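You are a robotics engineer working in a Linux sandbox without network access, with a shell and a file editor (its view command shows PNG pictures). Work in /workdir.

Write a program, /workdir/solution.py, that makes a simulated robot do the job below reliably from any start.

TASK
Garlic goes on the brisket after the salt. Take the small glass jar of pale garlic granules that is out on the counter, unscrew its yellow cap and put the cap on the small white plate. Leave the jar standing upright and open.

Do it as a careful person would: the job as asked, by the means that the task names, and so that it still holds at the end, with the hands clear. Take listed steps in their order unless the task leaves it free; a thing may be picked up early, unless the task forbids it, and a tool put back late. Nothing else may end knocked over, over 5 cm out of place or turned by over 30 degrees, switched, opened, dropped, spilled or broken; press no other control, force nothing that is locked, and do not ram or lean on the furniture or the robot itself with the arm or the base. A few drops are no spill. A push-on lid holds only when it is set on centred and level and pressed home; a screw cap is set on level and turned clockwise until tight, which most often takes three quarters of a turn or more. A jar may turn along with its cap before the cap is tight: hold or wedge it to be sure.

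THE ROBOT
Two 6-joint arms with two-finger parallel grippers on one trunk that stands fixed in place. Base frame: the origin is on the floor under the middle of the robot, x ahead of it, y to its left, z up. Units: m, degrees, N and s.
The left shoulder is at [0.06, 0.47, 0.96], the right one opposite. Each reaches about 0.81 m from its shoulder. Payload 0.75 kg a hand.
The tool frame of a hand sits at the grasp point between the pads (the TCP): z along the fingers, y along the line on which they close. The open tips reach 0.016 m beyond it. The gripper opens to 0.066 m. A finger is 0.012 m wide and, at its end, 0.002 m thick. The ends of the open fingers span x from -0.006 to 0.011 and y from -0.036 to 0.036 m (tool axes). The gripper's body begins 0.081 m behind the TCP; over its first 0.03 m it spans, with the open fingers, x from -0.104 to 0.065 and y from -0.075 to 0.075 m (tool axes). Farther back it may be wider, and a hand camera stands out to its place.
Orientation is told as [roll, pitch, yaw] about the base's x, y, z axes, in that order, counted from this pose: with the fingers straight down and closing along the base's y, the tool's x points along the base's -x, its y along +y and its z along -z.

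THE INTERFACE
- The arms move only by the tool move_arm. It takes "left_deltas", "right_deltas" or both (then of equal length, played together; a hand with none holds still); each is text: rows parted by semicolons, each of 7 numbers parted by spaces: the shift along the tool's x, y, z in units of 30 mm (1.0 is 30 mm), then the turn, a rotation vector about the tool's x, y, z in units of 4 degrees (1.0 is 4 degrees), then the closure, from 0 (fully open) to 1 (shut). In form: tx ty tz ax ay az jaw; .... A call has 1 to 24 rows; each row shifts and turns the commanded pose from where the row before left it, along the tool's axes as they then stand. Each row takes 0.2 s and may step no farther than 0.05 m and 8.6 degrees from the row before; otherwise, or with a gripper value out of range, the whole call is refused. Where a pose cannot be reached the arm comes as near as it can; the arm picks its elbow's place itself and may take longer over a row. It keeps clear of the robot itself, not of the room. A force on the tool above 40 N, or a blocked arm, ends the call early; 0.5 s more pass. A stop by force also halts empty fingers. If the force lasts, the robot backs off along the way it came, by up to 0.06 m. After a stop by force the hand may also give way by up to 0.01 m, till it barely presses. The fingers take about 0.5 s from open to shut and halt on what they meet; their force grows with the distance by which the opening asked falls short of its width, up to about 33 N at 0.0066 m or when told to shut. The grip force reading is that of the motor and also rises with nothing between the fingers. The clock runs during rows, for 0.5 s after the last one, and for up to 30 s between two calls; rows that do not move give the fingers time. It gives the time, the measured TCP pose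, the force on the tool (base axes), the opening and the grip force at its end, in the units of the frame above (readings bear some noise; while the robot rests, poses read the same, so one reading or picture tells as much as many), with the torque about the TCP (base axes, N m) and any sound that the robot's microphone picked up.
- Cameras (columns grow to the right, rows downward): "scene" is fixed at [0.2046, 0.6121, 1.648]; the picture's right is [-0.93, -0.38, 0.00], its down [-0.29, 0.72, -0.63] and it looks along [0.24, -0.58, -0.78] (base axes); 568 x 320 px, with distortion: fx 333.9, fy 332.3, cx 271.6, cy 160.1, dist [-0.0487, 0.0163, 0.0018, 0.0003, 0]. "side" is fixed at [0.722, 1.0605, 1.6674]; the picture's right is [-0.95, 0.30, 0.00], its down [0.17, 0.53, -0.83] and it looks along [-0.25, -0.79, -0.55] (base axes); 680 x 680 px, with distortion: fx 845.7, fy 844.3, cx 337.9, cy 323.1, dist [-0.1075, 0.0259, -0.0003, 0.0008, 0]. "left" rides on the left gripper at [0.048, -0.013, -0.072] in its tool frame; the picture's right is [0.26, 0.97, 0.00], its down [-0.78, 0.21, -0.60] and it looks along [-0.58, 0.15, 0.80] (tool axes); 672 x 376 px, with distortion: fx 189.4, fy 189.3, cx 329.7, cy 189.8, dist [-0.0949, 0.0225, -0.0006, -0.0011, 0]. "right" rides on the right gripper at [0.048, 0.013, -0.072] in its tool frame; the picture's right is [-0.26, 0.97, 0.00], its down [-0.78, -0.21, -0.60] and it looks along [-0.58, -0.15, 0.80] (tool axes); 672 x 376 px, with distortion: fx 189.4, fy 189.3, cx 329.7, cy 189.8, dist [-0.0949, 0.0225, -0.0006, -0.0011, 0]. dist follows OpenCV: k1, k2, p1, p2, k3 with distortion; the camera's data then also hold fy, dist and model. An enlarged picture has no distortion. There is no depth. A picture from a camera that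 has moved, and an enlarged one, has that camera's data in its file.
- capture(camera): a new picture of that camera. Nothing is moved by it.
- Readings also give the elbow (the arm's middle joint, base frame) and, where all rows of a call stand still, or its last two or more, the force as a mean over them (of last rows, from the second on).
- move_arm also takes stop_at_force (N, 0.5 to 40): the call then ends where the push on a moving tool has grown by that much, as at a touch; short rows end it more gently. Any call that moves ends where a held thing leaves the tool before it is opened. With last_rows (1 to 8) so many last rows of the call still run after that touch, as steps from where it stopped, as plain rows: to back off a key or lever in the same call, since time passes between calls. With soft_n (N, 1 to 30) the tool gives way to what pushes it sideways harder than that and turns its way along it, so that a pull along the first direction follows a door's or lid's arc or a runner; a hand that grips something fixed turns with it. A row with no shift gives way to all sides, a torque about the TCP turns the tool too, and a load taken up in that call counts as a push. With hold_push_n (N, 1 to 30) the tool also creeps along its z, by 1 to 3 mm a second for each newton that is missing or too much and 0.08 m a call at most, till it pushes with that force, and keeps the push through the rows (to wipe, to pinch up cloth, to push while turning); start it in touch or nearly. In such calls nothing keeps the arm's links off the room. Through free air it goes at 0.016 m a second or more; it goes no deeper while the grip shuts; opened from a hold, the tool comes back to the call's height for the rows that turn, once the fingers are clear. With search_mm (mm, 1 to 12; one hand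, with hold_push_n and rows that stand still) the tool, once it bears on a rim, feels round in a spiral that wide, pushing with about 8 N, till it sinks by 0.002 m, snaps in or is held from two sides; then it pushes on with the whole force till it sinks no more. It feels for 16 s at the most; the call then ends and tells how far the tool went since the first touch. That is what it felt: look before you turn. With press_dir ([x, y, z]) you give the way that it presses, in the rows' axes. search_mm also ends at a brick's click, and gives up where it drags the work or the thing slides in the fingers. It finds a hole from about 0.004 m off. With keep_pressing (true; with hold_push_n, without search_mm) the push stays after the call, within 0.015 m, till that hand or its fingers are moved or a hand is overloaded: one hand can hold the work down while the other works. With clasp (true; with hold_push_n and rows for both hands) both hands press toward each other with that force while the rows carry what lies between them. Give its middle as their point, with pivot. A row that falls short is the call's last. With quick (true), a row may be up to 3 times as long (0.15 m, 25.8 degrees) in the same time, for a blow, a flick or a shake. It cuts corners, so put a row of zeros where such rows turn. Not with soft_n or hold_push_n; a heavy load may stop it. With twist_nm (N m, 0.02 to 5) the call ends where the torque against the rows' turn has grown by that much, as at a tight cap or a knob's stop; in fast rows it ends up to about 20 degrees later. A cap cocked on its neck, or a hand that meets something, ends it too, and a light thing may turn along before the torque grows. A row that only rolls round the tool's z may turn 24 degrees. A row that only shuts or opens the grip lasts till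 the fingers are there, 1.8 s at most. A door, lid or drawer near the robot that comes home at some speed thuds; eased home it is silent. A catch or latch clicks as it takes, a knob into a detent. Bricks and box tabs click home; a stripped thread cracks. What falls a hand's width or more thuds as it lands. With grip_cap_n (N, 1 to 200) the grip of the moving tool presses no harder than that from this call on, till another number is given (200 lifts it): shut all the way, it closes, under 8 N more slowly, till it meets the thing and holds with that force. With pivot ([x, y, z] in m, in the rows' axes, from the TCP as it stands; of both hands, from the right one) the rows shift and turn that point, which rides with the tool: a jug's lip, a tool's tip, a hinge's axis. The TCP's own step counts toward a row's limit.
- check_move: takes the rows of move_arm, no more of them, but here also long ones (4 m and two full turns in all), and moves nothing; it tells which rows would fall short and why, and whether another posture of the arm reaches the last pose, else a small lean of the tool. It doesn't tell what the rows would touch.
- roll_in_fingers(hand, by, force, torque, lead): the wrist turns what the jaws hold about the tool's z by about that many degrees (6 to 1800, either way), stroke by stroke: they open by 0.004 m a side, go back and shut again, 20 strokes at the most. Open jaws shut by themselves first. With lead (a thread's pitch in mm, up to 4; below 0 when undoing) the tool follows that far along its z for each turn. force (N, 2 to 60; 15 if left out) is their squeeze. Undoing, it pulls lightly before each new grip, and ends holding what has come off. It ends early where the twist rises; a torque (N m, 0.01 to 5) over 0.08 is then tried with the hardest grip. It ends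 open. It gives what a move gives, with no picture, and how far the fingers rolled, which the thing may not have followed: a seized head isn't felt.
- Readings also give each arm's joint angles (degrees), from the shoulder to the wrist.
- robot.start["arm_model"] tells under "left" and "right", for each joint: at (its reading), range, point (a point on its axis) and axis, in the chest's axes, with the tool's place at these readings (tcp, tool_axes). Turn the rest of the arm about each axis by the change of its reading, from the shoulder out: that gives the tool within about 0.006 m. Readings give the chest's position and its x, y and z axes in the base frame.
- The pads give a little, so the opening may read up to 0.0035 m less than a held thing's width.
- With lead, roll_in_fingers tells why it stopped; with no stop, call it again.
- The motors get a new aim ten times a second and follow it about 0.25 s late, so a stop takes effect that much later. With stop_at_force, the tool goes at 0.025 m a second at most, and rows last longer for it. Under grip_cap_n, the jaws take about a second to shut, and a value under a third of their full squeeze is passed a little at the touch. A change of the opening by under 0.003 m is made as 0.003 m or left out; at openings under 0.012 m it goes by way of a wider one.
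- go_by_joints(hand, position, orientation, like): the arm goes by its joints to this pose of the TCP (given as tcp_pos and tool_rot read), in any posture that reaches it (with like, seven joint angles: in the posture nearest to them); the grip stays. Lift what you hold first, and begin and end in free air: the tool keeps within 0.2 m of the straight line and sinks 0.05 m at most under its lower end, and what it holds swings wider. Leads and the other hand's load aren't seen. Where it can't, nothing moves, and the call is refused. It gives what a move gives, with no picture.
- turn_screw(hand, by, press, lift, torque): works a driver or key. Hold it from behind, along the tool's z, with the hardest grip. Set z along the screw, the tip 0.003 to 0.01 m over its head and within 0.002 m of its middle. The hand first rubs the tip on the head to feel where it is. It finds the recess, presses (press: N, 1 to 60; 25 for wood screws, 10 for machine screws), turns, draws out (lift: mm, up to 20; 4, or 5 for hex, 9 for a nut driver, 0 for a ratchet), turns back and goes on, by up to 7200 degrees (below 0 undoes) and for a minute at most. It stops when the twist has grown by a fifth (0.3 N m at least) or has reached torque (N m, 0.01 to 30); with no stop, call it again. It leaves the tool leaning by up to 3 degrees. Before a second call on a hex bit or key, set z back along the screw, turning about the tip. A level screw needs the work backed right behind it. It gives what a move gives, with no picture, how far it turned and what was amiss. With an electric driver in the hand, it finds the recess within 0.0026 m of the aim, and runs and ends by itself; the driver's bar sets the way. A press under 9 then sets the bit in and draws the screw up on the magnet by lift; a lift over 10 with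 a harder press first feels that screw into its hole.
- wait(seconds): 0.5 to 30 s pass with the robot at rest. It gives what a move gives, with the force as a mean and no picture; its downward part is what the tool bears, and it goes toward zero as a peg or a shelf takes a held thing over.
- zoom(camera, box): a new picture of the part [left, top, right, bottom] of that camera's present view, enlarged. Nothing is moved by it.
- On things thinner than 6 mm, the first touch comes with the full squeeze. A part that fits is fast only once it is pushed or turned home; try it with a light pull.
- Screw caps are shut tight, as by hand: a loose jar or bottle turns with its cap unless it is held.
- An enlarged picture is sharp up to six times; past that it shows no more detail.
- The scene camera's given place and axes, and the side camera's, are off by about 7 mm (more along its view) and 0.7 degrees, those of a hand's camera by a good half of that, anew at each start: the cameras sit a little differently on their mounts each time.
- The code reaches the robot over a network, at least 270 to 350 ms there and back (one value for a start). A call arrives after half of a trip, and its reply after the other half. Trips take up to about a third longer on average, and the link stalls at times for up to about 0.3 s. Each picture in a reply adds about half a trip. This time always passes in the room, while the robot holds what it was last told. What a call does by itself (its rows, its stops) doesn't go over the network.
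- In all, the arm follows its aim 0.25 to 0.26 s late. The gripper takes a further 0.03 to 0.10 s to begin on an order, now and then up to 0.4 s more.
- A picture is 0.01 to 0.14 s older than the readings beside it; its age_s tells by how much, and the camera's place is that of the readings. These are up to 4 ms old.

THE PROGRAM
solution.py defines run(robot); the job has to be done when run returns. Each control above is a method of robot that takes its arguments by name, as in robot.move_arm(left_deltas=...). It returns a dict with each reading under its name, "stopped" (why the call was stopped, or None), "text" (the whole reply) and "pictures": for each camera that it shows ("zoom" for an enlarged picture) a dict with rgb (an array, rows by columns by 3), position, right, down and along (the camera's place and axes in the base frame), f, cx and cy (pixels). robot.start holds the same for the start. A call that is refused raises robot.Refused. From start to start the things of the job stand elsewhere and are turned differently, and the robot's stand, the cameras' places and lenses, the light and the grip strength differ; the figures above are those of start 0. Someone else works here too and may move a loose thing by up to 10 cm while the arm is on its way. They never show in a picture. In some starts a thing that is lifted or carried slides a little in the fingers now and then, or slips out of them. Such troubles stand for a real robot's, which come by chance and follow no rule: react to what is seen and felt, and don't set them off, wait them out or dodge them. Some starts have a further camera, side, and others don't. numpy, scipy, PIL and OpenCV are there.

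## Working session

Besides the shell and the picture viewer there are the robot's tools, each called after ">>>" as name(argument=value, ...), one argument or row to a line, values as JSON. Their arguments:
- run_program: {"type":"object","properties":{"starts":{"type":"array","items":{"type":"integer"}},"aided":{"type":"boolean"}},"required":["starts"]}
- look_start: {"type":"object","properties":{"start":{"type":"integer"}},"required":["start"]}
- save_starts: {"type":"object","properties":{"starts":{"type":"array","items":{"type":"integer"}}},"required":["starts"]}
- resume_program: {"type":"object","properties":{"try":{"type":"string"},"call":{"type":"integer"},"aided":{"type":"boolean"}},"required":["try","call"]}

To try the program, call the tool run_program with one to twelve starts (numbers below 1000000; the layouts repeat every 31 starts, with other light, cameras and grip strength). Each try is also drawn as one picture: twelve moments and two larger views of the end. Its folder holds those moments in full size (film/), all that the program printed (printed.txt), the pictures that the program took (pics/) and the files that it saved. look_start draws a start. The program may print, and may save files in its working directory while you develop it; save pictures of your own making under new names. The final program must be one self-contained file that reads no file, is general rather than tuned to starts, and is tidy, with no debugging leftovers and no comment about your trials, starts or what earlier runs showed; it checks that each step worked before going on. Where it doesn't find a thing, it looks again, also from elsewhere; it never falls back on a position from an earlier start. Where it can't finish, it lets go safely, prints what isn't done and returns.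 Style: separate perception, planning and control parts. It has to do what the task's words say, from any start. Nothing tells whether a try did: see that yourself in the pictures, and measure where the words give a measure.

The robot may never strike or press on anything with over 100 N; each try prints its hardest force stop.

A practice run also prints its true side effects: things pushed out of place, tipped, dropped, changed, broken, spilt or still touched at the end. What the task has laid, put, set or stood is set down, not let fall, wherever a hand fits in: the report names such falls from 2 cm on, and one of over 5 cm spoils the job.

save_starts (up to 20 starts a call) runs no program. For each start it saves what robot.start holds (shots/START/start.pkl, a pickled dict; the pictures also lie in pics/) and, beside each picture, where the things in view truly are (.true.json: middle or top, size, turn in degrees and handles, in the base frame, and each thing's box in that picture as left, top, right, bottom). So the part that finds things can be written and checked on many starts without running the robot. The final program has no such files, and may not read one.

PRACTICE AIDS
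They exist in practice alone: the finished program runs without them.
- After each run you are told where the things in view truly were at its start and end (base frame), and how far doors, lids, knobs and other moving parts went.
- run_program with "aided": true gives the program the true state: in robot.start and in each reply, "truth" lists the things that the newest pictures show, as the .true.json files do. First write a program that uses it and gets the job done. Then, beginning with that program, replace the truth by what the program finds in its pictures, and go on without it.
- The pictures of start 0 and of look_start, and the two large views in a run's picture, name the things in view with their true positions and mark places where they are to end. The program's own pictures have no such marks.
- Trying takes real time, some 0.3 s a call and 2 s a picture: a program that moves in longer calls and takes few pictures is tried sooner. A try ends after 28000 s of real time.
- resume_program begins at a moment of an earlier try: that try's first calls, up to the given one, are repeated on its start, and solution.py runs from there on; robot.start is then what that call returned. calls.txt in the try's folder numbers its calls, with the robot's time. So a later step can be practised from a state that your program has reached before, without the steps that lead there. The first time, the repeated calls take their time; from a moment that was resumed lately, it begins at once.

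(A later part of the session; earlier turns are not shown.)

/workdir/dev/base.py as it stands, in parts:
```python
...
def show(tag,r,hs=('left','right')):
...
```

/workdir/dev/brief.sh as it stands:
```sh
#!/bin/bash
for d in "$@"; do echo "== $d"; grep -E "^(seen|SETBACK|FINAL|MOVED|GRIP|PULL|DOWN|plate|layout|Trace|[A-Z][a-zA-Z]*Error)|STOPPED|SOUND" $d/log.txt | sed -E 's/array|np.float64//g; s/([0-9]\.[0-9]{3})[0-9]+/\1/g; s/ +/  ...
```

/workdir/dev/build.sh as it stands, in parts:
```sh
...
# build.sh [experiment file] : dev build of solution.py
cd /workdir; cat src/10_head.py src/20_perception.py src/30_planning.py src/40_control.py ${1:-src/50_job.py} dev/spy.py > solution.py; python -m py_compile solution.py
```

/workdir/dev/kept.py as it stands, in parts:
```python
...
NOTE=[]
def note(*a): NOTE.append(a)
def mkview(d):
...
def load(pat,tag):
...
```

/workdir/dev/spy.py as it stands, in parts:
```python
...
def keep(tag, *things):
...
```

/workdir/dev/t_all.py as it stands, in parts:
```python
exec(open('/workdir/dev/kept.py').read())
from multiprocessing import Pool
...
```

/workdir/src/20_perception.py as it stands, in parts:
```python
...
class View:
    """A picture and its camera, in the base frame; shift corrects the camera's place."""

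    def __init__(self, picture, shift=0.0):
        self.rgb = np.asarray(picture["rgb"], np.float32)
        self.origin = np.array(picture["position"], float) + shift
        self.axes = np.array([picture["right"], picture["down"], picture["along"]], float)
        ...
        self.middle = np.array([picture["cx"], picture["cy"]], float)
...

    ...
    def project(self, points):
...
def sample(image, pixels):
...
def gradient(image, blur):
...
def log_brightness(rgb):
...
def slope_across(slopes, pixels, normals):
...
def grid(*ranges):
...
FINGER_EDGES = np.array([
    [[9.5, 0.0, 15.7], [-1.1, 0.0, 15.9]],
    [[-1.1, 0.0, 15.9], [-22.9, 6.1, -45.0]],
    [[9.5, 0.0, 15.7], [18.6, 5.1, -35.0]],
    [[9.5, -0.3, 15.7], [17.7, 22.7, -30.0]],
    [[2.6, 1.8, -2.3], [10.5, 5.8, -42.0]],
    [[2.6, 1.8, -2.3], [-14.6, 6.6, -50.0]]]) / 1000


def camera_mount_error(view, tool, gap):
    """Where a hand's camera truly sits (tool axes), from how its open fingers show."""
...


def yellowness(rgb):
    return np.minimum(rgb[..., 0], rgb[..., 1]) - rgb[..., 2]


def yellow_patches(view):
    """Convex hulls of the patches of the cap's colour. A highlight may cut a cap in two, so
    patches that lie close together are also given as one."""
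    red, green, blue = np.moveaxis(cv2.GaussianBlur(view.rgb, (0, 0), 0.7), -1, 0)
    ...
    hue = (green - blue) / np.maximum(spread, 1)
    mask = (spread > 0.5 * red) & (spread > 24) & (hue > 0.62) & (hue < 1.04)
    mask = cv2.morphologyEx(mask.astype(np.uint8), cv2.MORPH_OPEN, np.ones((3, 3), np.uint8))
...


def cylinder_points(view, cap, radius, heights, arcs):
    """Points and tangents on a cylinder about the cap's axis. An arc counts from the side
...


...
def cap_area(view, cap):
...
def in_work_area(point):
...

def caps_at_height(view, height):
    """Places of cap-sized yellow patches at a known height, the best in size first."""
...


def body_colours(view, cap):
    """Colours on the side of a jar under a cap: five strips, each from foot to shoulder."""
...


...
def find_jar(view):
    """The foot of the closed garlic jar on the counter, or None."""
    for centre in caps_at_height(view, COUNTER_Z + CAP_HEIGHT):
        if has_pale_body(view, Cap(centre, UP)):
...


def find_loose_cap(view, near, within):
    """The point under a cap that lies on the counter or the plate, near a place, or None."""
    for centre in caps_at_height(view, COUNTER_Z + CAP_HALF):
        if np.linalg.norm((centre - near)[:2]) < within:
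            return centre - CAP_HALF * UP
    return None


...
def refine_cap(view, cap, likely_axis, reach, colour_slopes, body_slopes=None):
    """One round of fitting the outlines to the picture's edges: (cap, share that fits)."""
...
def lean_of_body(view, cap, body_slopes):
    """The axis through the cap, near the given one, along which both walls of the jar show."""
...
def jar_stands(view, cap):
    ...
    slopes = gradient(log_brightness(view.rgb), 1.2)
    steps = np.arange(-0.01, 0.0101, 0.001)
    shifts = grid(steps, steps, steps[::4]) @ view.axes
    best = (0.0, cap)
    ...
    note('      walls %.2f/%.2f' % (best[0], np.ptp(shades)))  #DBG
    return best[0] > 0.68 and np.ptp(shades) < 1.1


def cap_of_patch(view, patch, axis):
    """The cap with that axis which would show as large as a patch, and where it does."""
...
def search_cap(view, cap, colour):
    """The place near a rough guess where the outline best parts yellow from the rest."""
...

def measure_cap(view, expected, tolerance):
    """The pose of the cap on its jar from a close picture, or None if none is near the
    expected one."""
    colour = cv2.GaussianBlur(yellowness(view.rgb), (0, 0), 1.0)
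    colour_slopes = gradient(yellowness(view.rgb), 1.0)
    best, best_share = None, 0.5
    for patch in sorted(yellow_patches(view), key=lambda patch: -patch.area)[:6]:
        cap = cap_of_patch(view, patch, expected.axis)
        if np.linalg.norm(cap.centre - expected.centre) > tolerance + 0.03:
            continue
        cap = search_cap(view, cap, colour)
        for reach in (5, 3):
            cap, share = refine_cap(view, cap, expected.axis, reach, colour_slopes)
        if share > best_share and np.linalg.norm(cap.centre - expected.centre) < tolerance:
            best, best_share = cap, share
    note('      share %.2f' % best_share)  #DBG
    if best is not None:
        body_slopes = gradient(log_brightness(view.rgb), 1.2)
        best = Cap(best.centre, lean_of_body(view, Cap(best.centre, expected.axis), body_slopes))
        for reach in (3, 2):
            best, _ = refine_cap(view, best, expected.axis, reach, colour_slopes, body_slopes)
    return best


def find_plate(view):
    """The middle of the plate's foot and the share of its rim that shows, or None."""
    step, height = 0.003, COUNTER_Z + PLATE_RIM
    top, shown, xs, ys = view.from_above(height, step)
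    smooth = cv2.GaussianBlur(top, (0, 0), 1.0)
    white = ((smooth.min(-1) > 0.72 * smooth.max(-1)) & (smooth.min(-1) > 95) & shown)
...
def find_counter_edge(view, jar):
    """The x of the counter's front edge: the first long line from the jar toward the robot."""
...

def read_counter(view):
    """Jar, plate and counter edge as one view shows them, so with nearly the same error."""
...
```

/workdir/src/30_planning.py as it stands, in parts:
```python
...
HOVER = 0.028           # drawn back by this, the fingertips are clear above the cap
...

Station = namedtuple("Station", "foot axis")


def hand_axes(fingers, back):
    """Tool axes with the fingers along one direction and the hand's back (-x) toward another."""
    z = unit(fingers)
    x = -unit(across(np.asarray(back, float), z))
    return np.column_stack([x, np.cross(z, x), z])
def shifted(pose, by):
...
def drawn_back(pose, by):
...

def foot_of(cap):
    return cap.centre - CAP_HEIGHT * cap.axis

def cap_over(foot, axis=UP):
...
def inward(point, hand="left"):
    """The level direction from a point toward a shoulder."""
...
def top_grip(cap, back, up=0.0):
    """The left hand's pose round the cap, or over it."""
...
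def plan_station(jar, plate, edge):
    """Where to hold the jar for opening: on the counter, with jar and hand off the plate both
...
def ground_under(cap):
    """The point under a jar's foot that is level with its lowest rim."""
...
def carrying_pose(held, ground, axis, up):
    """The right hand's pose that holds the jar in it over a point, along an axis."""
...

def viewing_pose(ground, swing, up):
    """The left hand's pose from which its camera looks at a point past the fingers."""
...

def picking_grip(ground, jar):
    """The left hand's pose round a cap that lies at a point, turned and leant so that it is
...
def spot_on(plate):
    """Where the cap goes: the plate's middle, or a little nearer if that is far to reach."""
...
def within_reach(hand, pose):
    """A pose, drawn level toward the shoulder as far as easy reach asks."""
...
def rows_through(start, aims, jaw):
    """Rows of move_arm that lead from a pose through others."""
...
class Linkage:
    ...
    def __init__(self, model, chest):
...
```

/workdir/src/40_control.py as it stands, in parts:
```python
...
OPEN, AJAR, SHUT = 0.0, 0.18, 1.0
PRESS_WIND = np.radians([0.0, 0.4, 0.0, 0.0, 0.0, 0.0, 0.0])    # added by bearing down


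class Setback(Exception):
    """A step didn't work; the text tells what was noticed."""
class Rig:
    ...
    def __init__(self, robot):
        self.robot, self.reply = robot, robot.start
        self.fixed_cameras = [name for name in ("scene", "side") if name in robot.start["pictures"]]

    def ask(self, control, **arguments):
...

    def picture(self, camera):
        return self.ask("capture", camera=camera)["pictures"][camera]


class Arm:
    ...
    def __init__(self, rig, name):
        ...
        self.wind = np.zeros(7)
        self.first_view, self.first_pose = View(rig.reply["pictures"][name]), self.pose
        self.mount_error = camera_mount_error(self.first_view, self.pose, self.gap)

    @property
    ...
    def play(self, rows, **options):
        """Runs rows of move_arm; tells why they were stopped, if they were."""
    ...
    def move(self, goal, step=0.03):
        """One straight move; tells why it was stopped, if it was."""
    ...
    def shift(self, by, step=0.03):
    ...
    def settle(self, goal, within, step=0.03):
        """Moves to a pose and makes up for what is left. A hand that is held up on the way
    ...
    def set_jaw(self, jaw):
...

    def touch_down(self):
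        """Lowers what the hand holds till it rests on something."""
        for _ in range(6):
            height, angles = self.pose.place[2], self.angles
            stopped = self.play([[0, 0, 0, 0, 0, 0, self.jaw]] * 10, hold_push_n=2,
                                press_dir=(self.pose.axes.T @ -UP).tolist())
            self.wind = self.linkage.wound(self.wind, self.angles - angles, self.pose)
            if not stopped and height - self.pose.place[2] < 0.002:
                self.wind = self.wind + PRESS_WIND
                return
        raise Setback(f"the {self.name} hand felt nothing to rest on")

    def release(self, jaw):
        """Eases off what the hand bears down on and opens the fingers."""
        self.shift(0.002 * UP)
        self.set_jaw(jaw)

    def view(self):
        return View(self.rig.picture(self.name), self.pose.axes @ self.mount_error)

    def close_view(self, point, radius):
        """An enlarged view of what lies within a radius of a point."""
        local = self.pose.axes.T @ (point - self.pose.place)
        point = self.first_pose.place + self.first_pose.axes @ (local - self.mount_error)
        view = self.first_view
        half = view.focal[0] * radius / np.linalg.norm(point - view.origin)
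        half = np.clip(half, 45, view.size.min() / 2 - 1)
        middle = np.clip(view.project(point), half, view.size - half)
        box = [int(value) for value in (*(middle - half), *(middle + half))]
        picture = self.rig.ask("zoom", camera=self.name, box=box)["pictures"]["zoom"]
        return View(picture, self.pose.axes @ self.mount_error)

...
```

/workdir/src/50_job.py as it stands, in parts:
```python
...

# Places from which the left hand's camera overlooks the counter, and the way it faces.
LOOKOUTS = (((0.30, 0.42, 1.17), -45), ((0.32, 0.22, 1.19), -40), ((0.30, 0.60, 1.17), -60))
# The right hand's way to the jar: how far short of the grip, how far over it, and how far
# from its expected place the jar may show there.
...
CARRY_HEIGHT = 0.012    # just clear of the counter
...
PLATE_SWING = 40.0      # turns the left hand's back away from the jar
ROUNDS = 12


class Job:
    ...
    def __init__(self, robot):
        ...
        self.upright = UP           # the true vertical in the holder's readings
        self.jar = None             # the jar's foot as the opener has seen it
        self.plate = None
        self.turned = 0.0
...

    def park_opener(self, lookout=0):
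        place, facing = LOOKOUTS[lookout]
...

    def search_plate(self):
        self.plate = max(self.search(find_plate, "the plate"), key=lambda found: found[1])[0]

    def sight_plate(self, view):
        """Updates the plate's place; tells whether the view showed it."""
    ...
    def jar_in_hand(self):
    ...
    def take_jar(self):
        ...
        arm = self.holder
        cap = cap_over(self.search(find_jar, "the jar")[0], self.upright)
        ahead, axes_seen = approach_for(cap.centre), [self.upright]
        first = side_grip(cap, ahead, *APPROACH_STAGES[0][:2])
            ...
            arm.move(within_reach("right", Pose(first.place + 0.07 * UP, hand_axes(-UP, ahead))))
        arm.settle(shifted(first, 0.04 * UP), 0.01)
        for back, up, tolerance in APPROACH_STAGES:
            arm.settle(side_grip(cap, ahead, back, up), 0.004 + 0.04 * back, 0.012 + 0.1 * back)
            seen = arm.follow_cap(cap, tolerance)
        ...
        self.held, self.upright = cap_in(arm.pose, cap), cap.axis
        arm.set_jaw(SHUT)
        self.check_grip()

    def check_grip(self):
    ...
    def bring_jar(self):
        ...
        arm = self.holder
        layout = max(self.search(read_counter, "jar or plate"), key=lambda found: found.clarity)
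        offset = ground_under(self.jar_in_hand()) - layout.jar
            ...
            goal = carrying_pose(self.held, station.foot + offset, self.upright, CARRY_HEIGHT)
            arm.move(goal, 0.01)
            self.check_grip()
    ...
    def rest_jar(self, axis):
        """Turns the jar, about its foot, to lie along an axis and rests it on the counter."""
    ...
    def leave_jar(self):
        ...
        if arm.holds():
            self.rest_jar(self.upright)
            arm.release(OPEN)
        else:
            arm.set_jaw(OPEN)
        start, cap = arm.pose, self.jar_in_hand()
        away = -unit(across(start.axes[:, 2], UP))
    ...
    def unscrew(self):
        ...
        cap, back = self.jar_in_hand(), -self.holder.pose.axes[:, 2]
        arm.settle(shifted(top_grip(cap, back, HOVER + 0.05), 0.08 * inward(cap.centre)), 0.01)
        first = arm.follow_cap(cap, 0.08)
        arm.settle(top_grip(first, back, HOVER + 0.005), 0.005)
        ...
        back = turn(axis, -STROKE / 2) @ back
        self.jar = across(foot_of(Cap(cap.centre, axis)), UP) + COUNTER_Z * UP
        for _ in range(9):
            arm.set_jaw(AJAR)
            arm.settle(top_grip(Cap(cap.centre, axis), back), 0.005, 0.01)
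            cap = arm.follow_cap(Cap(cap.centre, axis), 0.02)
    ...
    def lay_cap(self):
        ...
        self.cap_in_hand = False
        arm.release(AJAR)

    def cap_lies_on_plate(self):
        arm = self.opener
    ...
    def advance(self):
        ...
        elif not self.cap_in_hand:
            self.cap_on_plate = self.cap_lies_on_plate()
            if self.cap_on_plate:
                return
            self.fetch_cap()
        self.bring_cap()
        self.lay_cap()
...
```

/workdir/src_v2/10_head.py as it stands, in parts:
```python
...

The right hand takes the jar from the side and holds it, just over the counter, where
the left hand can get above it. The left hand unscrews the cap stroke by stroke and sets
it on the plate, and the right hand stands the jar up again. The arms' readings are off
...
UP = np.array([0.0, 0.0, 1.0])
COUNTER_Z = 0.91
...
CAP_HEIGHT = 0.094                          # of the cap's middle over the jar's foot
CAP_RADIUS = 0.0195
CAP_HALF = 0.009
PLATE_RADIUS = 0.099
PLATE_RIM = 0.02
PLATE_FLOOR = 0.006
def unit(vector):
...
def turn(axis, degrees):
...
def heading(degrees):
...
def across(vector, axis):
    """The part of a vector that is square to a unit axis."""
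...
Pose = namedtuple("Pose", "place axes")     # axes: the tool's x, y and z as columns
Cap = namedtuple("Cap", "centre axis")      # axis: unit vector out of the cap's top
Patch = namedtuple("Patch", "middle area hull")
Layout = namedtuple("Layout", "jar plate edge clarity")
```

View /workdir/pics/t.png

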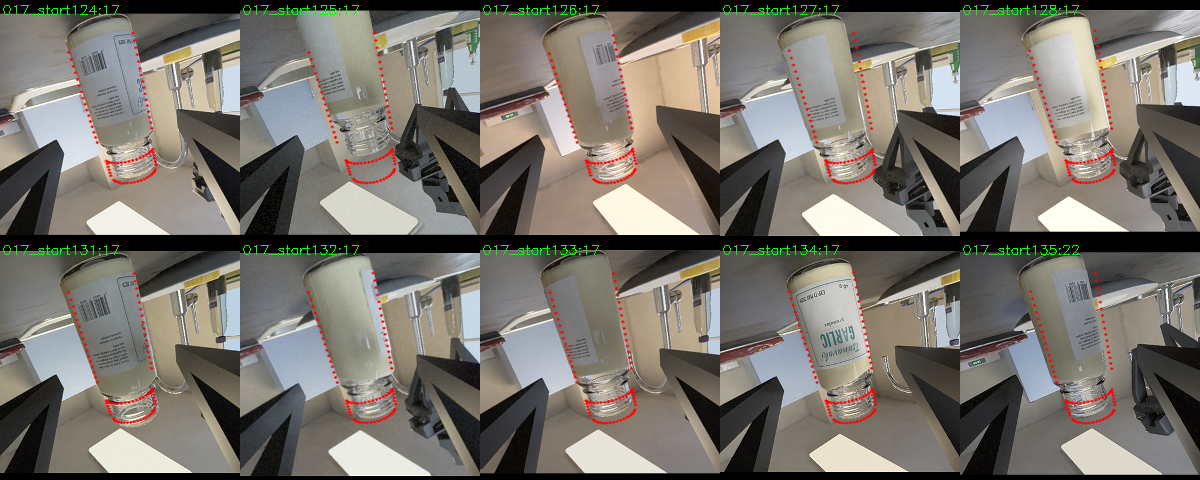

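```bash
cd /workdir && grep -E "right_deltas|  r \[|^MV right|^seen right|^GRIP|^PULL" runs/017_start125/log.txt | sed -n '22,80p' | cut -c1-190
```

```text
seen right (array([0., 1., 1.]), array([ 0.9, -1.1]), array([-42.3,   0.2,  -7.5]))
#14 move_arm {'right_deltas': 2} t=24.9
      r [0.4856, 0.0289, 0.9618] [5.1, -74.4, 23.9] F[-8.7, -13.4, 3.2] T[-0.02, -0.16, -0.1] gap 0.041 33.7 q[58, 36, 0, 86, -114, 30, 127]
seen right (array([-1.2, -1.2, -1.4]), array([ 1.4, -1. ]), array([-40.5,  -0.3,  -8.8]))
#18 move_arm {'right_deltas': 1} t=29.3
      r [0.486, 0.0284, 0.9666] [4.1, -73.8, 24.8] F[-0.3, 0.8, -10.6] T[0.0, -0.23, -0.24] gap 0.041 32.8 q[58, 35, 0, 85, -111, 30, 124]
MV right way [ 0.  0. 12.] err [ 0.4 -0.5 -7.2] [-0.5  0.4 -0.1]
#19 move_arm {'right_deltas': 1} t=30.4
      r [0.4857, 0.0295, 0.9752] [5.1, -74.4, 23.8] F[1.8, -0.5, -9.7] T[-0.04, 0.22, 0.33] gap 0.041 33.0 q[58, 34, 0, 85, -111, 30, 124]
MV right way [-0.  0.  7.] err [0.1 0.6 1.4] [-0.   0.  -0.1]
seen right (array([ 0.2,  0.1, -0. ]), array([ 1.3, -1.1]), array([-40.5,  -0.4,  -8.5]))
#21 move_arm {'right_deltas': 12} t=34.8
      r [0.3804, 0.074, 0.9747] [2.8, -75.4, 34.6] F[8.4, 17.7, -7.7] T[-0.11, 0.24, 0.4] gap 0.041 33.0 q[69, 31, 0, 92, -115, 34, 129]
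MV right way [-106.   44.   -2.] err [1.1 0.9 1. ] [-0.1 -0.7 -0.3]
seen right (array([-0.1,  0.2, -0.3]), array([ 0.6, -0.6]), array([-40.2,  -0.2,  -8.4]))
#23 move_arm {'right_deltas': 10, 'hold_push_n': 2, 'press_dir': [0.9677091704819711, -0.01231353012270403, 0.25176842204893835]} t=38.7
      r [0.3786, 0.0753, 0.9755] [8.3, -77.5, 29.8] F[1.2, 1.9, 4.1] T[-0.11, 0.33, 0.26] gap 0.041 33.0 q[69, 31, 0, 93, -121, 35, 135]
seen right (array([ 0.3, -0.5, -0.1]), array([-0.8, -3.1]), array([-40.2,  -0.7,  -8.5]))
GRIP 0.0381 0.041 [0.3786 0.0742 0.9709]
GRIP 0.0374 0.04 [0.3793 0.0736 0.97  ]
GRIP 0.038 0.0399 [0.3792 0.0735 0.9689]
GRIP 0.0374 0.0399 [0.3797 0.0733 0.9685]
GRIP 0.038 0.0399 [0.3801 0.0725 0.9684]
PULL 0.007843719390794424 [0.3819 0.0716 0.968 ] 0.038
#72 move_arm {'right_deltas': 1} t=132.8
      r [0.3804, 0.0758, 0.9778] [6.0, -75.5, 31.6] F[-1.5, 1.0, -10.7] T[0.09, -0.24, -0.28] gap 0.0399 29.9 q[68, 31, 0, 91, -115, 33, 129]
MV right way [1. 1. 3.] err [-0.5  1.2  9.4] [ 0.6 -0.3 -0.1]
#73 move_arm {'right_deltas': 10, 'hold_push_n': 2, 'press_dir': [0.968147640378108, -0.026171837056759628, 0.24900839619453907]} t=135.7
      r [0.3815, 0.0788, 0.9831] [15.7, -77.5, 22.5] F[1.6, 1.6, 4.9] T[-0.14, 0.36, 0.28] gap 0.0399 29.7 q[68, 31, 0, 91, -120, 34, 135]
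#74 move_arm {'right_deltas': 1} t=136.7
      r [0.3811, 0.0778, 0.9808] [15.0, -77.3, 23.0] F[2.8, 9.1, -6.0] T[0.11, -0.26, -0.24] gap 0.0399 29.2 q[68, 31, 0, 92, -120, 34, 135]
MV right way [0. 0. 2.] err [-0.4 -1.  -4.3] [-0.2  0.1 -0.2]
#75 move_arm {'right_deltas': 2} t=138.2
      r [0.3811, 0.0777, 0.981] [15.2, -77.2, 22.9] F[2.7, 5.9, -6.1] T[0.0, 0.08, 0.1] gap 0.0659 0.0 q[68, 31, 0, 92, -120, 34, 135]
#76 move_arm {'right_deltas': 3} t=139.7
      r [0.365, 0.0647, 0.9919] [14.5, -77.7, 23.5] F[6.4, 16.0, -5.4] T[-0.13, 0.36, 0.29] gap 0.0659 0.1 q[70, 27, 0, 96, -120, 36, 135]
MV right way [-16. -12.   4.] err [-0.4 -0.6  6.9] [ 0.1 -0.5 -0.1]
#77 move_arm {'right_deltas': 3} t=141.3
      r [0.3428, 0.0463, 0.9902] [16.7, -77.5, 21.8] F[6.6, 16.4, -5.1] T[-0.13, 0.32, 0.22] gap 0.0659 0.0 q[72, 24, 0, 103, -122, 38, 139]
MV right way [-23. -18.  -1.] err [ 0.8 -0.3 -0.8] [ 0.4 -0.2  0.4]
seen right None
#82 move_arm {'right_deltas': 2} t=145.6
      r [0.3108, 0.0198, 1.0207] [15.9, -77.4, 22.4] F[4.7, 12.0, -6.5] T[-0.09, 0.18, 0.3] gap 0.0659 0.0 q[75, 15, 0, 110, -116, 40, 134]
MV right way [-31. -25.  30.] err [-0.7 -1.6  0.5] [-0.2  0.  -0.2]
#83 move_arm {'right_deltas': 3} t=147.1
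      r [0.3098, 0.0197, 1.1] [15.3, -77.4, 23.1] F[-0.5, 2.1, -7.7] T[0.01, -0.2, -0.32] gap 0.0659 0.0 q[75, 8, 0, 103, -98, 36, 112]
MV right way [ 0.  0. 79.] err [-1.  -0.1  0. ] [-0.1 -0.1  0.1]
#84 move_arm {'right_deltas': 11} t=150.2
      r [0.3766, -0.3011, 1.1214] [6.5, -74.7, -0.2] F[5.7, 11.3, 1.9] T[-0.12, -0.08, -0.36] gap 0.0659 0.0 q[50, -30, 0, 134, -84, 42, 97]
MV right way [  67. -320.   24.] err [-0.4 -0.8 -2.6] [1.7 0.4 0.1]
```

```bash
cd /workdir && cat > dev/t_fz.py <<'E'
import glob,re,sys,numpy as np
np.set_printoptions(precision=1,suppress=True,linewidth=200)
D={}
for f in sorted(glob.glob('/workdir/runs/01[3-7]*/log.txt')):
    L=open(f).read().split('\n'); prev={}
    for i,l in enumerate(L):
        m=re.match(r'MV (\w+) way \[(.*?)\] err \[(.*?)\]',l)
        if m:
            h=m.group(1); way=np.array(m.group(2).split(),float); err=np.array(m.group(3).split(),float)
            r=re.match(r'\s+[lr] \[(.*?)\] .* F\[(.*?)\] T',L[i-1])
            if not r: continue
            p=np.array(r.group(1).split(','),float); F=np.array(r.group(2).split(','),float)
            if p[2]<1.03 and abs(way[2])>0.7*np.linalg.norm(way) and abs(way[2]+err[2])>2:
                s=int(np.sign(way[2])); D.setdefault((h,s,s!=prev.get(h)),[]).append((F[2],err[2]))
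            prev[h]=int(np.sign(way[2]))
for k,v in sorted(D.items()):
    v=np.array(v); print(k,len(v),'Fz',np.percentile(v[:,0],[0,5,50,95,100]),'err',np.percentile(v[:,1],[0,5,50,95,100]))
E
python dev/t_fz.py
```

```text
('left', -1, False) 159 Fz [-6.8 -3.5  5.9 10.  12.9] err [-5.9 -3.   0.4  6.2 23.5]
('left', -1, True) 34 Fz [-6.6 -5.7  5.2  9.9 10.3] err [-4.6 -3.5 -0.6  8.1 27.3]
('left', 1, False) 68 Fz [-13.  -12.4  -8.9   1.1   3.7] err [-28.   -4.6  -1.5   1.4   4.7]
('left', 1, True) 25 Fz [-11.9  -8.4  -6.6   3.7   4.5] err [-24.  -14.3   0.2   3.6   5.2]
('right', -1, False) 42 Fz [0.7 1.7 3.2 6.9 8.2] err [-4.4 -3.3 -1.9  1.5  3.1]
('right', 1, False) 59 Fz [-13.5 -12.8 -10.3  -6.3  -5.9] err [-8.5 -7.4 -0.3  3.1  3.9]
('right', 1, True) 21 Fz [-13.5 -12.2 -11.1  -3.7   3.4] err [-9.2 -8.1 -5.3  0.2  9.4]
```

```bash
cd /workdir && python - <<'E'
p='src/10_head.py'; s=open(p).read()
s=s.replace('''The right hand takes the jar from the side and holds it, just over the counter, where
the left hand can get above it.''','''The right hand takes the jar from the side and holds it down on the counter where the
left hand can get above it.''')
s=s.replace('Layout = namedtuple("Layout", "jar plate edge clarity")','Layout = namedtuple("Layout", "plate edge trust")')
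open(p,'w').write(s)

p='src/20_perception.py'; s=open(p).read()
s=s.replace('''    def __init__(self, picture, shift=0.0):
''','''    def __init__(self, camera, picture, shift=0.0):
        self.camera = camera
''')
old=s[s.index("def camera_mount_error"):s.index("def yellowness")]
s=s.replace(old,'''def camera_mount_error(view, tool, gap, pictures):
    """Where a hand's camera truly sits (tool axes), from how its open fingers show. The view
    gives the geometry; the pictures show the fingers before different backgrounds."""
    start, end = FINGER_EDGES[:, :1] + [0, gap / 2, 0], FINGER_EDGES[:, 1:] + [0, gap / 2, 0]
    points = (start + (end - start) * np.linspace(0.15, 0.85, 9)[:, None]).reshape(-1, 3)
    tangents = np.repeat(unit(end - start)[:, 0], 9, axis=0)
    points, tangents = (np.vstack([a, a * [1, -1, 1]]) @ tool.axes.T for a in (points, tangents))
    points += tool.place
    _, normals = view.normals(points, tangents)
    best = np.zeros(3)
    for blur, span, step, doubt in ((2.5, 0.008, 0.001, 0.003), (1.0, 0.0018, 0.0003, 0.0)):
        steps = np.arange(-span, span + step / 2, step)
        shifts = best + grid(steps, steps, 2.5 * steps)
        pixels = view.project(points - (shifts @ view.axes)[:, None])
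        score = 0.0
        for rgb in pictures:
            strength = np.abs(slope_across(gradient(log_brightness(rgb), blur), pixels, normals))
            score += np.sqrt(np.minimum(strength, 0.04 / blur)).mean(1)
        best = shifts[(score * (1 - doubt * ((shifts / MOUNT_SPREAD) ** 2).sum(1))).argmax()]
    return best @ view.axes @ tool.axes


''')
s=s.replace('''    [[2.6, 1.8, -2.3], [-14.6, 6.6, -50.0]]]) / 1000
''','''    [[2.6, 1.8, -2.3], [-14.6, 6.6, -50.0]]]) / 1000
MOUNT_SPREAD = np.array([0.003, 0.003, 0.006])      # right, down and along a camera's view
''')
s=s.replace('''def yellow_patches(view):
    """Convex hulls of the patches of the cap's colour. A highlight may cut a cap in two, so
    patches that lie close together are also given as one."""''','''def yellow_patches(view, saturation=0.5):
    """Convex hulls of the patches of the cap's colour. A highlight may cut a cap in two, so
    patches that lie close together are also given as one."""''')
s=s.replace("mask = (spread > 0.5 * red)","mask = (spread > saturation * red)")
s=s.replace('''def cylinder_points(''','''def all_yellow_patches(view):
    """The patches of full colour, then the paler ones: a lamp may wash out a cap's top."""
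    for saturation in (0.5, 0.36, 0.25):
        yield yellow_patches(view, saturation)


def cylinder_points(''')
old=s[s.index("def caps_at_height"):s.index("def body_colours")]
s=s.replace(old,'''def caps_at_height(view, patches, height):
    """Places of those patches that are as large as a cap at that height, the best first."""
    found = []
    for patch in patches:
        ray = view.ray(patch.middle)
        if ray[2] < -0.2:
            centre = view.origin + ray * (height - view.origin[2]) / ray[2]
            misfit = abs(np.log(patch.area / cap_area(view, Cap(centre, UP))))
            if in_work_area(centre) and misfit < 0.8:
                found.append((misfit, centre))
    return [centre for _, centre in sorted(found, key=lambda entry: entry[0])]


''')
s=s.replace("for centre in caps_at_height(view, COUNTER_Z + CAP_HEIGHT):","for centre in caps_at_height(view, yellow_patches(view), COUNTER_Z + CAP_HEIGHT):")
s=s.replace('''    for centre in caps_at_height(view, COUNTER_Z + CAP_HALF):
        if np.linalg.norm((centre - near)[:2]) < within:
            return centre - CAP_HALF * UP
    return None
''','''    for patches in all_yellow_patches(view):
        for centre in caps_at_height(view, patches, COUNTER_Z + CAP_HALF):
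            if np.linalg.norm((centre - near)[:2]) < within:
                return centre - CAP_HALF * UP
    return None
''')
old=s[s.index("def measure_cap"):s.index("def find_plate")]
s=s.replace(old,'''def measure_cap(view, expected, tolerance):
    """The pose of the cap on its jar from a close picture, or None if none is near the
    expected one."""
    colour = cv2.GaussianBlur(yellowness(view.rgb), (0, 0), 1.0)
    colour_slopes = gradient(yellowness(view.rgb), 1.0)
    best, best_share = None, 0.5
    for patches in all_yellow_patches(view):
        for patch in sorted(patches, key=lambda patch: -patch.area)[:6]:
            cap = cap_of_patch(view, patch, expected.axis)
            if np.linalg.norm(cap.centre - expected.centre) > tolerance + 0.03:
                continue
            cap = search_cap(view, cap, colour)
            for reach in (5, 3):
                cap, share = refine_cap(view, cap, expected.axis, reach, colour_slopes)
            if (share > best_share and np.linalg.norm(cap.centre - expected.centre) < tolerance
                    and is_yellow(view, cap)):
                best, best_share = cap, share
        if best_share > 0.75:
            break
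    note('      share %.2f' % best_share)  #DBG
    if best is not None:
        body_slopes = gradient(log_brightness(view.rgb), 1.2)
        best = Cap(best.centre, lean_of_body(view, Cap(best.centre, expected.axis), body_slopes))
        for reach in (3, 2):
            best, _ = refine_cap(view, best, expected.axis, reach, colour_slopes, body_slopes)
    return best


''')
s=s.replace('''def measure_cap(view''','''def is_yellow(view, cap):
    """Whether the wall of a cap at that place shows the cap's full colour."""
    points, _ = cylinder_points(view, cap, CAP_RADIUS, np.array([[-0.004], [0.003]]),
                                np.linspace(-0.7, 0.7, 15))
    colours = sample(view.rgb, view.project(points)[None])[0]
    return np.median(yellowness(colours) / (colours.max(1) + 1)) > 0.25


def measure_cap(view''')
old=s[s.index("def read_counter"):]
s=s.replace(old,'''def read_counter(view, jar, sightings):
    """Plate and counter edge, moved by as much as this camera misplaces a jar whose place is
    known. If the jar is hidden now, the camera's earlier sighting of it serves."""
    found = find_plate(view)
    if found is None:
        return None
    plate, trust = found
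    seen = find_jar(view)
    if seen is None:
        seen, trust = sightings.get(view.camera, jar), trust - 0.2
    offset = jar - seen
    edge = find_counter_edge(view, seen)
    if edge is None:
        edge = min(seen[0], plate[0]) - 0.05
    return Layout(plate + offset, edge + max(offset[0], -0.03), trust - 3 * np.linalg.norm(offset))
''')
s=s.replace('''    steps = np.arange(-0.01, 0.0101, 0.001)
    shifts = grid(steps, steps, steps[::4]) @ view.axes''','''    steps = np.arange(-0.012, 0.0121, 0.001)
    shifts = grid(steps, steps, steps[::4]) @ view.axes''')
s=s.replace("np.ptp(shades) < 1.1","np.ptp(shades) < 1.2")
open(p,'w').write(s)

p='src/30_planning.py'; s=open(p).read()
s=s.replace('''def picking_grip(ground, jar):''','''def surface_at(point, plate):
    """A point of the counter, raised to the plate's surface where that lies over it."""
    radii = (0.06, PLATE_RADIUS + 0.01, PLATE_RADIUS + 0.02)
    return point + UP * np.interp(np.linalg.norm(point - plate), radii, (PLATE_FLOOR, PLATE_RIM, 0))


def picking_grip(ground, jar):''')
s=s.replace('''def foot_of(cap):''','''def on_counter(point):
    return across(point, UP) + COUNTER_Z * UP


def foot_of(cap):''')
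s=s.replace('''def viewing_pose(ground, swing, up):''','''def lookout_pose(lookout):
    fingers = turn(np.cross(heading(lookout.facing), UP), lookout.lean) @ -UP
    return Pose(np.array(lookout.place), hand_axes(fingers, heading(lookout.facing)))


def viewing_pose(ground, swing, up):''')
s=s.replace('''Station = namedtuple("Station", "foot axis")
''','''Station = namedtuple("Station", "foot axis")
Lookout = namedtuple("Lookout", "place facing lean by_hand")

# Places for the left hand: out of the fixed cameras' way, or overlooking the counter itself.
LOOKOUTS = (Lookout((0.30, 0.42, 1.17), -45, 0, False), Lookout((0.30, 0.60, 1.17), -60, 0, False),
            Lookout((0.35, 0.17, 1.17), -50, 22, True), Lookout((0.35, 0.36, 1.17), -45, 22, True))
''')
open(p,'w').write(s)

p='src/40_control.py'; s=open(p).read()
s=s.replace('''PRESS_WIND = np.radians([0.0, 0.4, 0.0, 0.0, 0.0, 0.0, 0.0])    # added by bearing down
''','''FEEL_STEP = 0.005
FEEL_PUSH = 0.013       # the joints' friction alone doesn't hold a hand back by this much
''')
s=s.replace('''        self.fixed_cameras = [name for name in ("scene", "side") if name in robot.start["pictures"]]
''','')
s=s.replace('''    def picture(self, camera):
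        return self.ask("capture", camera=camera)["pictures"][camera]
''','''    def view(self, camera, shift=0.0):
        return View(camera, self.ask("capture", camera=camera)["pictures"][camera], shift)

    def fixed_views(self):
        return [self.view(name) for name in ("scene", "side") if name in self.robot.start["pictures"]]
''')
s=s.replace('''        self.first_view, self.first_pose = View(rig.reply["pictures"][name]), self.pose
        self.mount_error = camera_mount_error(self.first_view, self.pose, self.gap)
''','''        self.first_view, self.first_pose = View(name, rig.reply["pictures"][name]), self.pose
        self.finger_pictures = [self.first_view.rgb]
        self.mount_error = np.zeros(3)
''')
old=s[s.index("    def touch_down"):s.index("    def close_view")]
s=s.replace(old,'''    def touch_down(self):
        """Lowers what the hand holds, step by step, till the hand no longer follows; then
        takes the push back."""
        push = 0.0
        for _ in range(16):
            height = self.pose.place[2]
            if self.shift(-FEEL_STEP * UP):
                break
            short = FEEL_STEP - (height - self.pose.place[2])
            push = max(push + short, 0.0)
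            note('FEEL', self.name, round(self.pose.place[2] * 1000, 1), round(short * 1000, 1), round(push * 1000, 1), self.rig.reply[self.name + '_force'][2])  #DBG
            if push > FEEL_PUSH and short > FEEL_STEP / 2:
                eased = shifted(self.pose, (push - 0.003) * UP)
                self.play(rows_through(self.pose, [eased], self.jaw))
                return
        raise Setback(f"the {self.name} hand felt nothing to rest on")

    def view(self):
        return self.rig.view(self.name, self.pose.axes @ self.mount_error)

    def calibrate(self):
        """Places the camera on the hand anew, with one more picture of the open fingers."""
        self.finger_pictures = self.finger_pictures[-4:] + [self.view().rgb]
        self.mount_error = camera_mount_error(self.first_view, self.first_pose, self.gap,
                                              self.finger_pictures)
        note('MOUNT', self.name, (self.mount_error * 1000).round(1), self.gap)  #DBG

''')
s=s.replace("return View(picture, self.pose.axes @ self.mount_error)","return View(self.name, picture, self.pose.axes @ self.mount_error)")
open(p,'w').write(s)

p='src/50_job.py'; s=open(p).read()
s=s.replace('''# Places from which the left hand's camera overlooks the counter, and the way it faces.
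LOOKOUTS = (((0.30, 0.42, 1.17), -45), ((0.32, 0.22, 1.19), -40), ((0.30, 0.60, 1.17), -60))
''','')
old=s[s.index("    def park_opener"):s.index("    def search_plate")]
s=s.replace(old,'''    def park_opener(self, lookout=LOOKOUTS[0]):
        self.opener.settle(lookout_pose(lookout), 0.02)

    def search(self, find, what):
        """What each camera finds, from the first lookout at which any finds something."""
        for lookout in LOOKOUTS:
            self.park_opener(lookout)
            if lookout.by_hand:
                views = [self.holder.view(), self.opener.view()]
            else:
                views = self.rig.fixed_views()
            results = {view.camera: find(view) for view in views}
            note('SEARCH', what, lookout.place, results)  #DBG
            found = {camera: result for camera, result in results.items() if result is not None}
            if found:
                self.park_opener()
                return found
        raise Setback(f"{what} could not be found")

''')
s=s.replace('''max(self.search(find_plate, "the plate"), key=lambda found: found[1])[0]''','''max(self.search(find_plate, "the plate").values(), key=lambda found: found[1])[0]''')
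s=s.replace('''        cap = cap_over(self.search(find_jar, "the jar")[0], self.upright)
''','''        self.sightings = self.search(find_jar, "the jar")
        cap = cap_over(next(iter(self.sightings.values())), self.upright)
''')
s=s.replace('''        arm.settle(shifted(first, 0.04 * UP), 0.01)
''','''        arm.settle(shifted(first, 0.04 * UP), 0.01)
        arm.calibrate()
''')
s=s.replace('''        self.jar = None             # the jar's foot as the opener has seen it
''','''        self.sightings = {}         # the jar's foot as each camera saw it before it was taken
        self.jar = None             # the jar's foot as the opener has seen it
''')
old=s[s.index("        layout = max(self.search(read_counter"):s.index("            arm.move(goal, 0.01)")]
s=s.replace(old,'''        ground = ground_under(self.jar_in_hand())
        jar = on_counter(ground)
        layouts = self.search(lambda view: read_counter(view, jar, self.sightings), "the plate")
        self.plate, edge, _ = max(layouts.values(), key=lambda layout: layout.trust)
        station = plan_station(jar, self.plate, edge)
        note('layout', ground, self.plate, edge, 'station', station)  #DBG
        if np.linalg.norm(station.foot - jar) > 0.015:
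            arm.settle(shifted(arm.pose, CARRY_HEIGHT * UP), 0.005)
            self.check_grip()
            goal = carrying_pose(self.held, ground + station.foot - jar, self.upright, CARRY_HEIGHT)
''')
s=s.replace('''            self.rest_jar(self.upright)
            arm.release(OPEN)
        else:
            arm.set_jaw(OPEN)
''','''            self.rest_jar(self.upright)
        arm.set_jaw(OPEN)
''')
s=s.replace('''        arm.settle(shifted(top_grip(cap, back, HOVER + 0.05), 0.08 * inward(cap.centre)), 0.01)
''','''        arm.calibrate()
        arm.settle(shifted(top_grip(cap, back, HOVER + 0.05), 0.08 * inward(cap.centre)), 0.01)
        arm.calibrate()
''')
s=s.replace("self.jar = across(foot_of(Cap(cap.centre, axis)), UP) + COUNTER_Z * UP","self.jar = on_counter(foot_of(Cap(cap.centre, axis)))")
s=s.replace("        arm.release(AJAR)\n","        arm.set_jaw(AJAR)\n")
old=s[s.index("    def cap_lies_on_plate"):s.index("        arm.set_jaw(SHUT)\n        self.cap_in_hand = True")]
s=s.replace(old,'''    def look_at_loose_cap(self, cap, within):
        view = self.opener.view()
        seen = find_loose_cap(view, cap, within)
        keep('loose', view, cap, seen, self.opener.pose)  #DBG
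        note('LOOSE', cap, seen, self.jar)  #DBG
        if seen is None:
            raise Setback("the left hand's camera lost the cap")
        return seen

    def locate_cap(self):
        """Where the cap lies that was let go: looks on the plate first, then everywhere."""
        arm = self.opener
        arm.settle(viewing_pose(spot_on(self.plate), PLATE_SWING, 0.12), 0.02)
        view = arm.view()
        if not self.sight_plate(view):
            self.search_plate()
            raise Setback("the plate is not where it was")
        cap = find_loose_cap(view, self.plate, PLATE_RADIUS)
        note('FINAL', None if cap is None else cap - self.plate)  #DBG
        if cap is None:
            found = self.search(lambda view: find_loose_cap(view, self.jar, 0.45), "the cap")
            cap = next(iter(found.values()))
            arm.settle(viewing_pose(cap, 0.0, 0.15), 0.01)
            cap = self.look_at_loose_cap(cap, 0.08)
        return cap

    def fetch_cap(self, cap):
        """Picks the cap up from where it has come to lie."""
        arm = self.opener
        for back in (0.12, 0.04, 0.0):
            grip = picking_grip(surface_at(cap, self.plate), self.jar)
            if grip is None:
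                raise Setback("the left hand can't get at the cap")
            arm.settle(within_reach("left", drawn_back(grip, back)), 0.005, 0.01 + 0.15 * back)
            if back:
                cap = self.look_at_loose_cap(cap, 0.025 + 0.3 * back)
''')
s=s.replace('''            self.cap_on_plate = self.cap_lies_on_plate()
            if self.cap_on_plate:
                return
            self.fetch_cap()
''','''            cap = self.locate_cap()
            self.cap_on_plate = np.linalg.norm(cap - self.plate) < ON_PLATE
            if self.cap_on_plate:
                return
            self.fetch_cap(cap)
''')
s=s.replace('''ROUNDS = 12
''','''ON_PLATE = 0.065        # this near to its middle, a cap lies well within the plate's rim
ROUNDS = 12
''')
open(p,'w').write(s)
p='dev/kept.py'; s=open(p).read()
s=s.replace("def note(*a)","def keep(*a): pass\ndef note(*a)")
open(p,'w').write(s)
E
dev/build.sh; sed -i 's/FINAL|MOVED/FINAL|MOUNT|LOOSE|MOVED/' dev/brief.sh
cat > dev/t_loose.py <<'E'
exec(open('/workdir/dev/kept.py').read())
np.set_printoptions(precision=3)
for pat in sys.argv[1:]:
  seen=set()
  for name,v,plate,found,pose in load(pat,'plate'):
    run=name.split(':')[0]
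    if Pose(*pose).place[2]<1.045 or run in seen or found is None: continue
    seen.add(run); c=find_loose_cap(v,found[0],PLATE_RADIUS); print(name,None if c is None else c-found[0],end='; ')
E
python dev/t_loose.py '017*' '015*'; echo; python dev/t_all.py '01[3-7]_*' hold /tmp/h1.pkl | grep -v None | tail -20; python - <<'E'
import pickle
R=pickle.load(open('/tmp/h1.pkl','rb')); print([r[0][4:] for r in R if r[2] is None])
E
```

```text
017_start124:18 [0.007 0.001 0.   ]; 017_start125:18 [0.016 0.002 0.   ]; 017_start126:18 [0.004 0.004 0.   ]; 017_start127:18 [-0.012  0.01   0.   ]; 017_start128:18 [0.009 0.003 0.   ]; 017_start131:18 [ 0.003 -0.001  0.   ]; 017_start132:18 [-0.011  0.015  0.   ]; 017_start133:18 [ 0.007 -0.004  0.   ]; 017_start134:18 [0.005 0.008 0.   ]; 017_start135:23 [0.001 0.006 0.   ]; 015_start12:16 None; 015_start23:16 None; 015_start24:16 None; 015_start27:22 None; 
014_start21:1       share 0.91 [11.4 -3.   4.7] [ 5.1  1.8 -0.4] [-50.6  -4.1  81.9] 187.44747968881177
015_start24:2       share 0.91 [-0.9  1.7  0.2] [-7.  -1.1 -0.8] [-51.6  -0.3  30.2] 146.9421933187402
015_start24:15       share 0.63 [-23.1  41.6 -82.1] [ 9.5 12.4 -1.4] [46.9 50.5 59.7] 138.74879181739527
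015_start27:7       share 0.93 [ 6.6 12.   3.2] [ 8.9  2.9 -0.4] [-51.3   7.2  84.2] 189.95788400275856
016_start27:2       share 0.89 [1.3 3.  1.7] [-5.2 -0.7 -0.4] [-53.1   0.9  33. ] 151.75996399117497
017_start129:2       share 0.87 [-5.7 -1.5 -1.5] [-5.3 -1.3 -0.3] [-48.9  -0.1  24.8] 139.01264053709008
017_start129:16       share 0.91 [8.9 5.2 0.4] [ 8.   2.9 -0.6] [-46.7  -1.1  83.1] 183.0663959767863
017_start129:17       share 0.91 [-7.  -2.3 -1.6] [-6.1 -1.3 -0.4] [-45.4   1.1  23.3] 135.3363955181923
017_start129:21       share 0.93 [ 7.3  4.9 -0.3] [ 6.6  2.4 -0.4] [-44.7   1.3  84.6] 182.79674645658113
017_start129:22       share 0.87 [-4.9 -1.9 -0.6] [-6.3 -1.6 -0.4] [-50.2  -2.2  25.8] 140.64461424359138
017_start129:51       share 0.87 [10.2  6.   1.7] [ 8.7  3.3 -0.7] [-49.4  -1.1  85.9] 186.48267877980865
017_start129:58       share 0.96 [8.7 5.1 0.6] [ 7.3  2.6 -0.5] [-45.6   1.3  84.3] 182.78178006922275
017_start129:65       share 0.87 [8.8 5.4 0.6] [ 7.   2.6 -0.5] [-47.5   1.4  83.6] 183.4277528045966
017_start130:50       share 0.93 [ 7.1  3.1 -0.3] [ 7.6  2.6 -0.5] [-43.5   2.7  81.3] 184.45395649856732
017_start130:76       share 0.93 [ 5.2  2.4 -1.2] [ 5.9  2.  -0.3] [-42.4   1.7  81.2] 183.97324710211447
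017_start130:98       share 0.93 [ 5.4  2.4 -1.3] [ 5.1  1.7 -0.2] [-42.7   0.4  81.6] 185.03191308593242
017_start133:0       share 1.00 [  5.5 -25.6 -14.1] [ 3.3 -5.8 -0.4] [ 27.8 -26.8 145.8] 230.49772453880735
017_start135:0       share 1.00 [  8.5 -26.  -21.1] [ 3.9 -3.4 -0.2] [ 35.6 -26.5 148.5] 225.22404302952427
017_start135:6       share 0.89 [  1.1   6.5 -15.5] [0.5 5.2 0. ] [-23.4   2.7  -0.9] 102.11768191278462
443
['start14:17', 'start15:22', 'start16:17', 'start29:17', 'start19:17', 'start20:23', 'start21:17', 'start26:17', 'start28:17', 'start29:17', 'start30:17', 'start12:15', 'start23:15', 'start27:21', 'start12:15', 'start20:15', 'start23:15', 'start27:15', 'start5:15', 'start124:17', 'start125:17', 'start126:17', 'start127:17', 'start128:17', 'start131:17', 'start132:17', 'start133:17', 'start134:17', 'start135:22']
```

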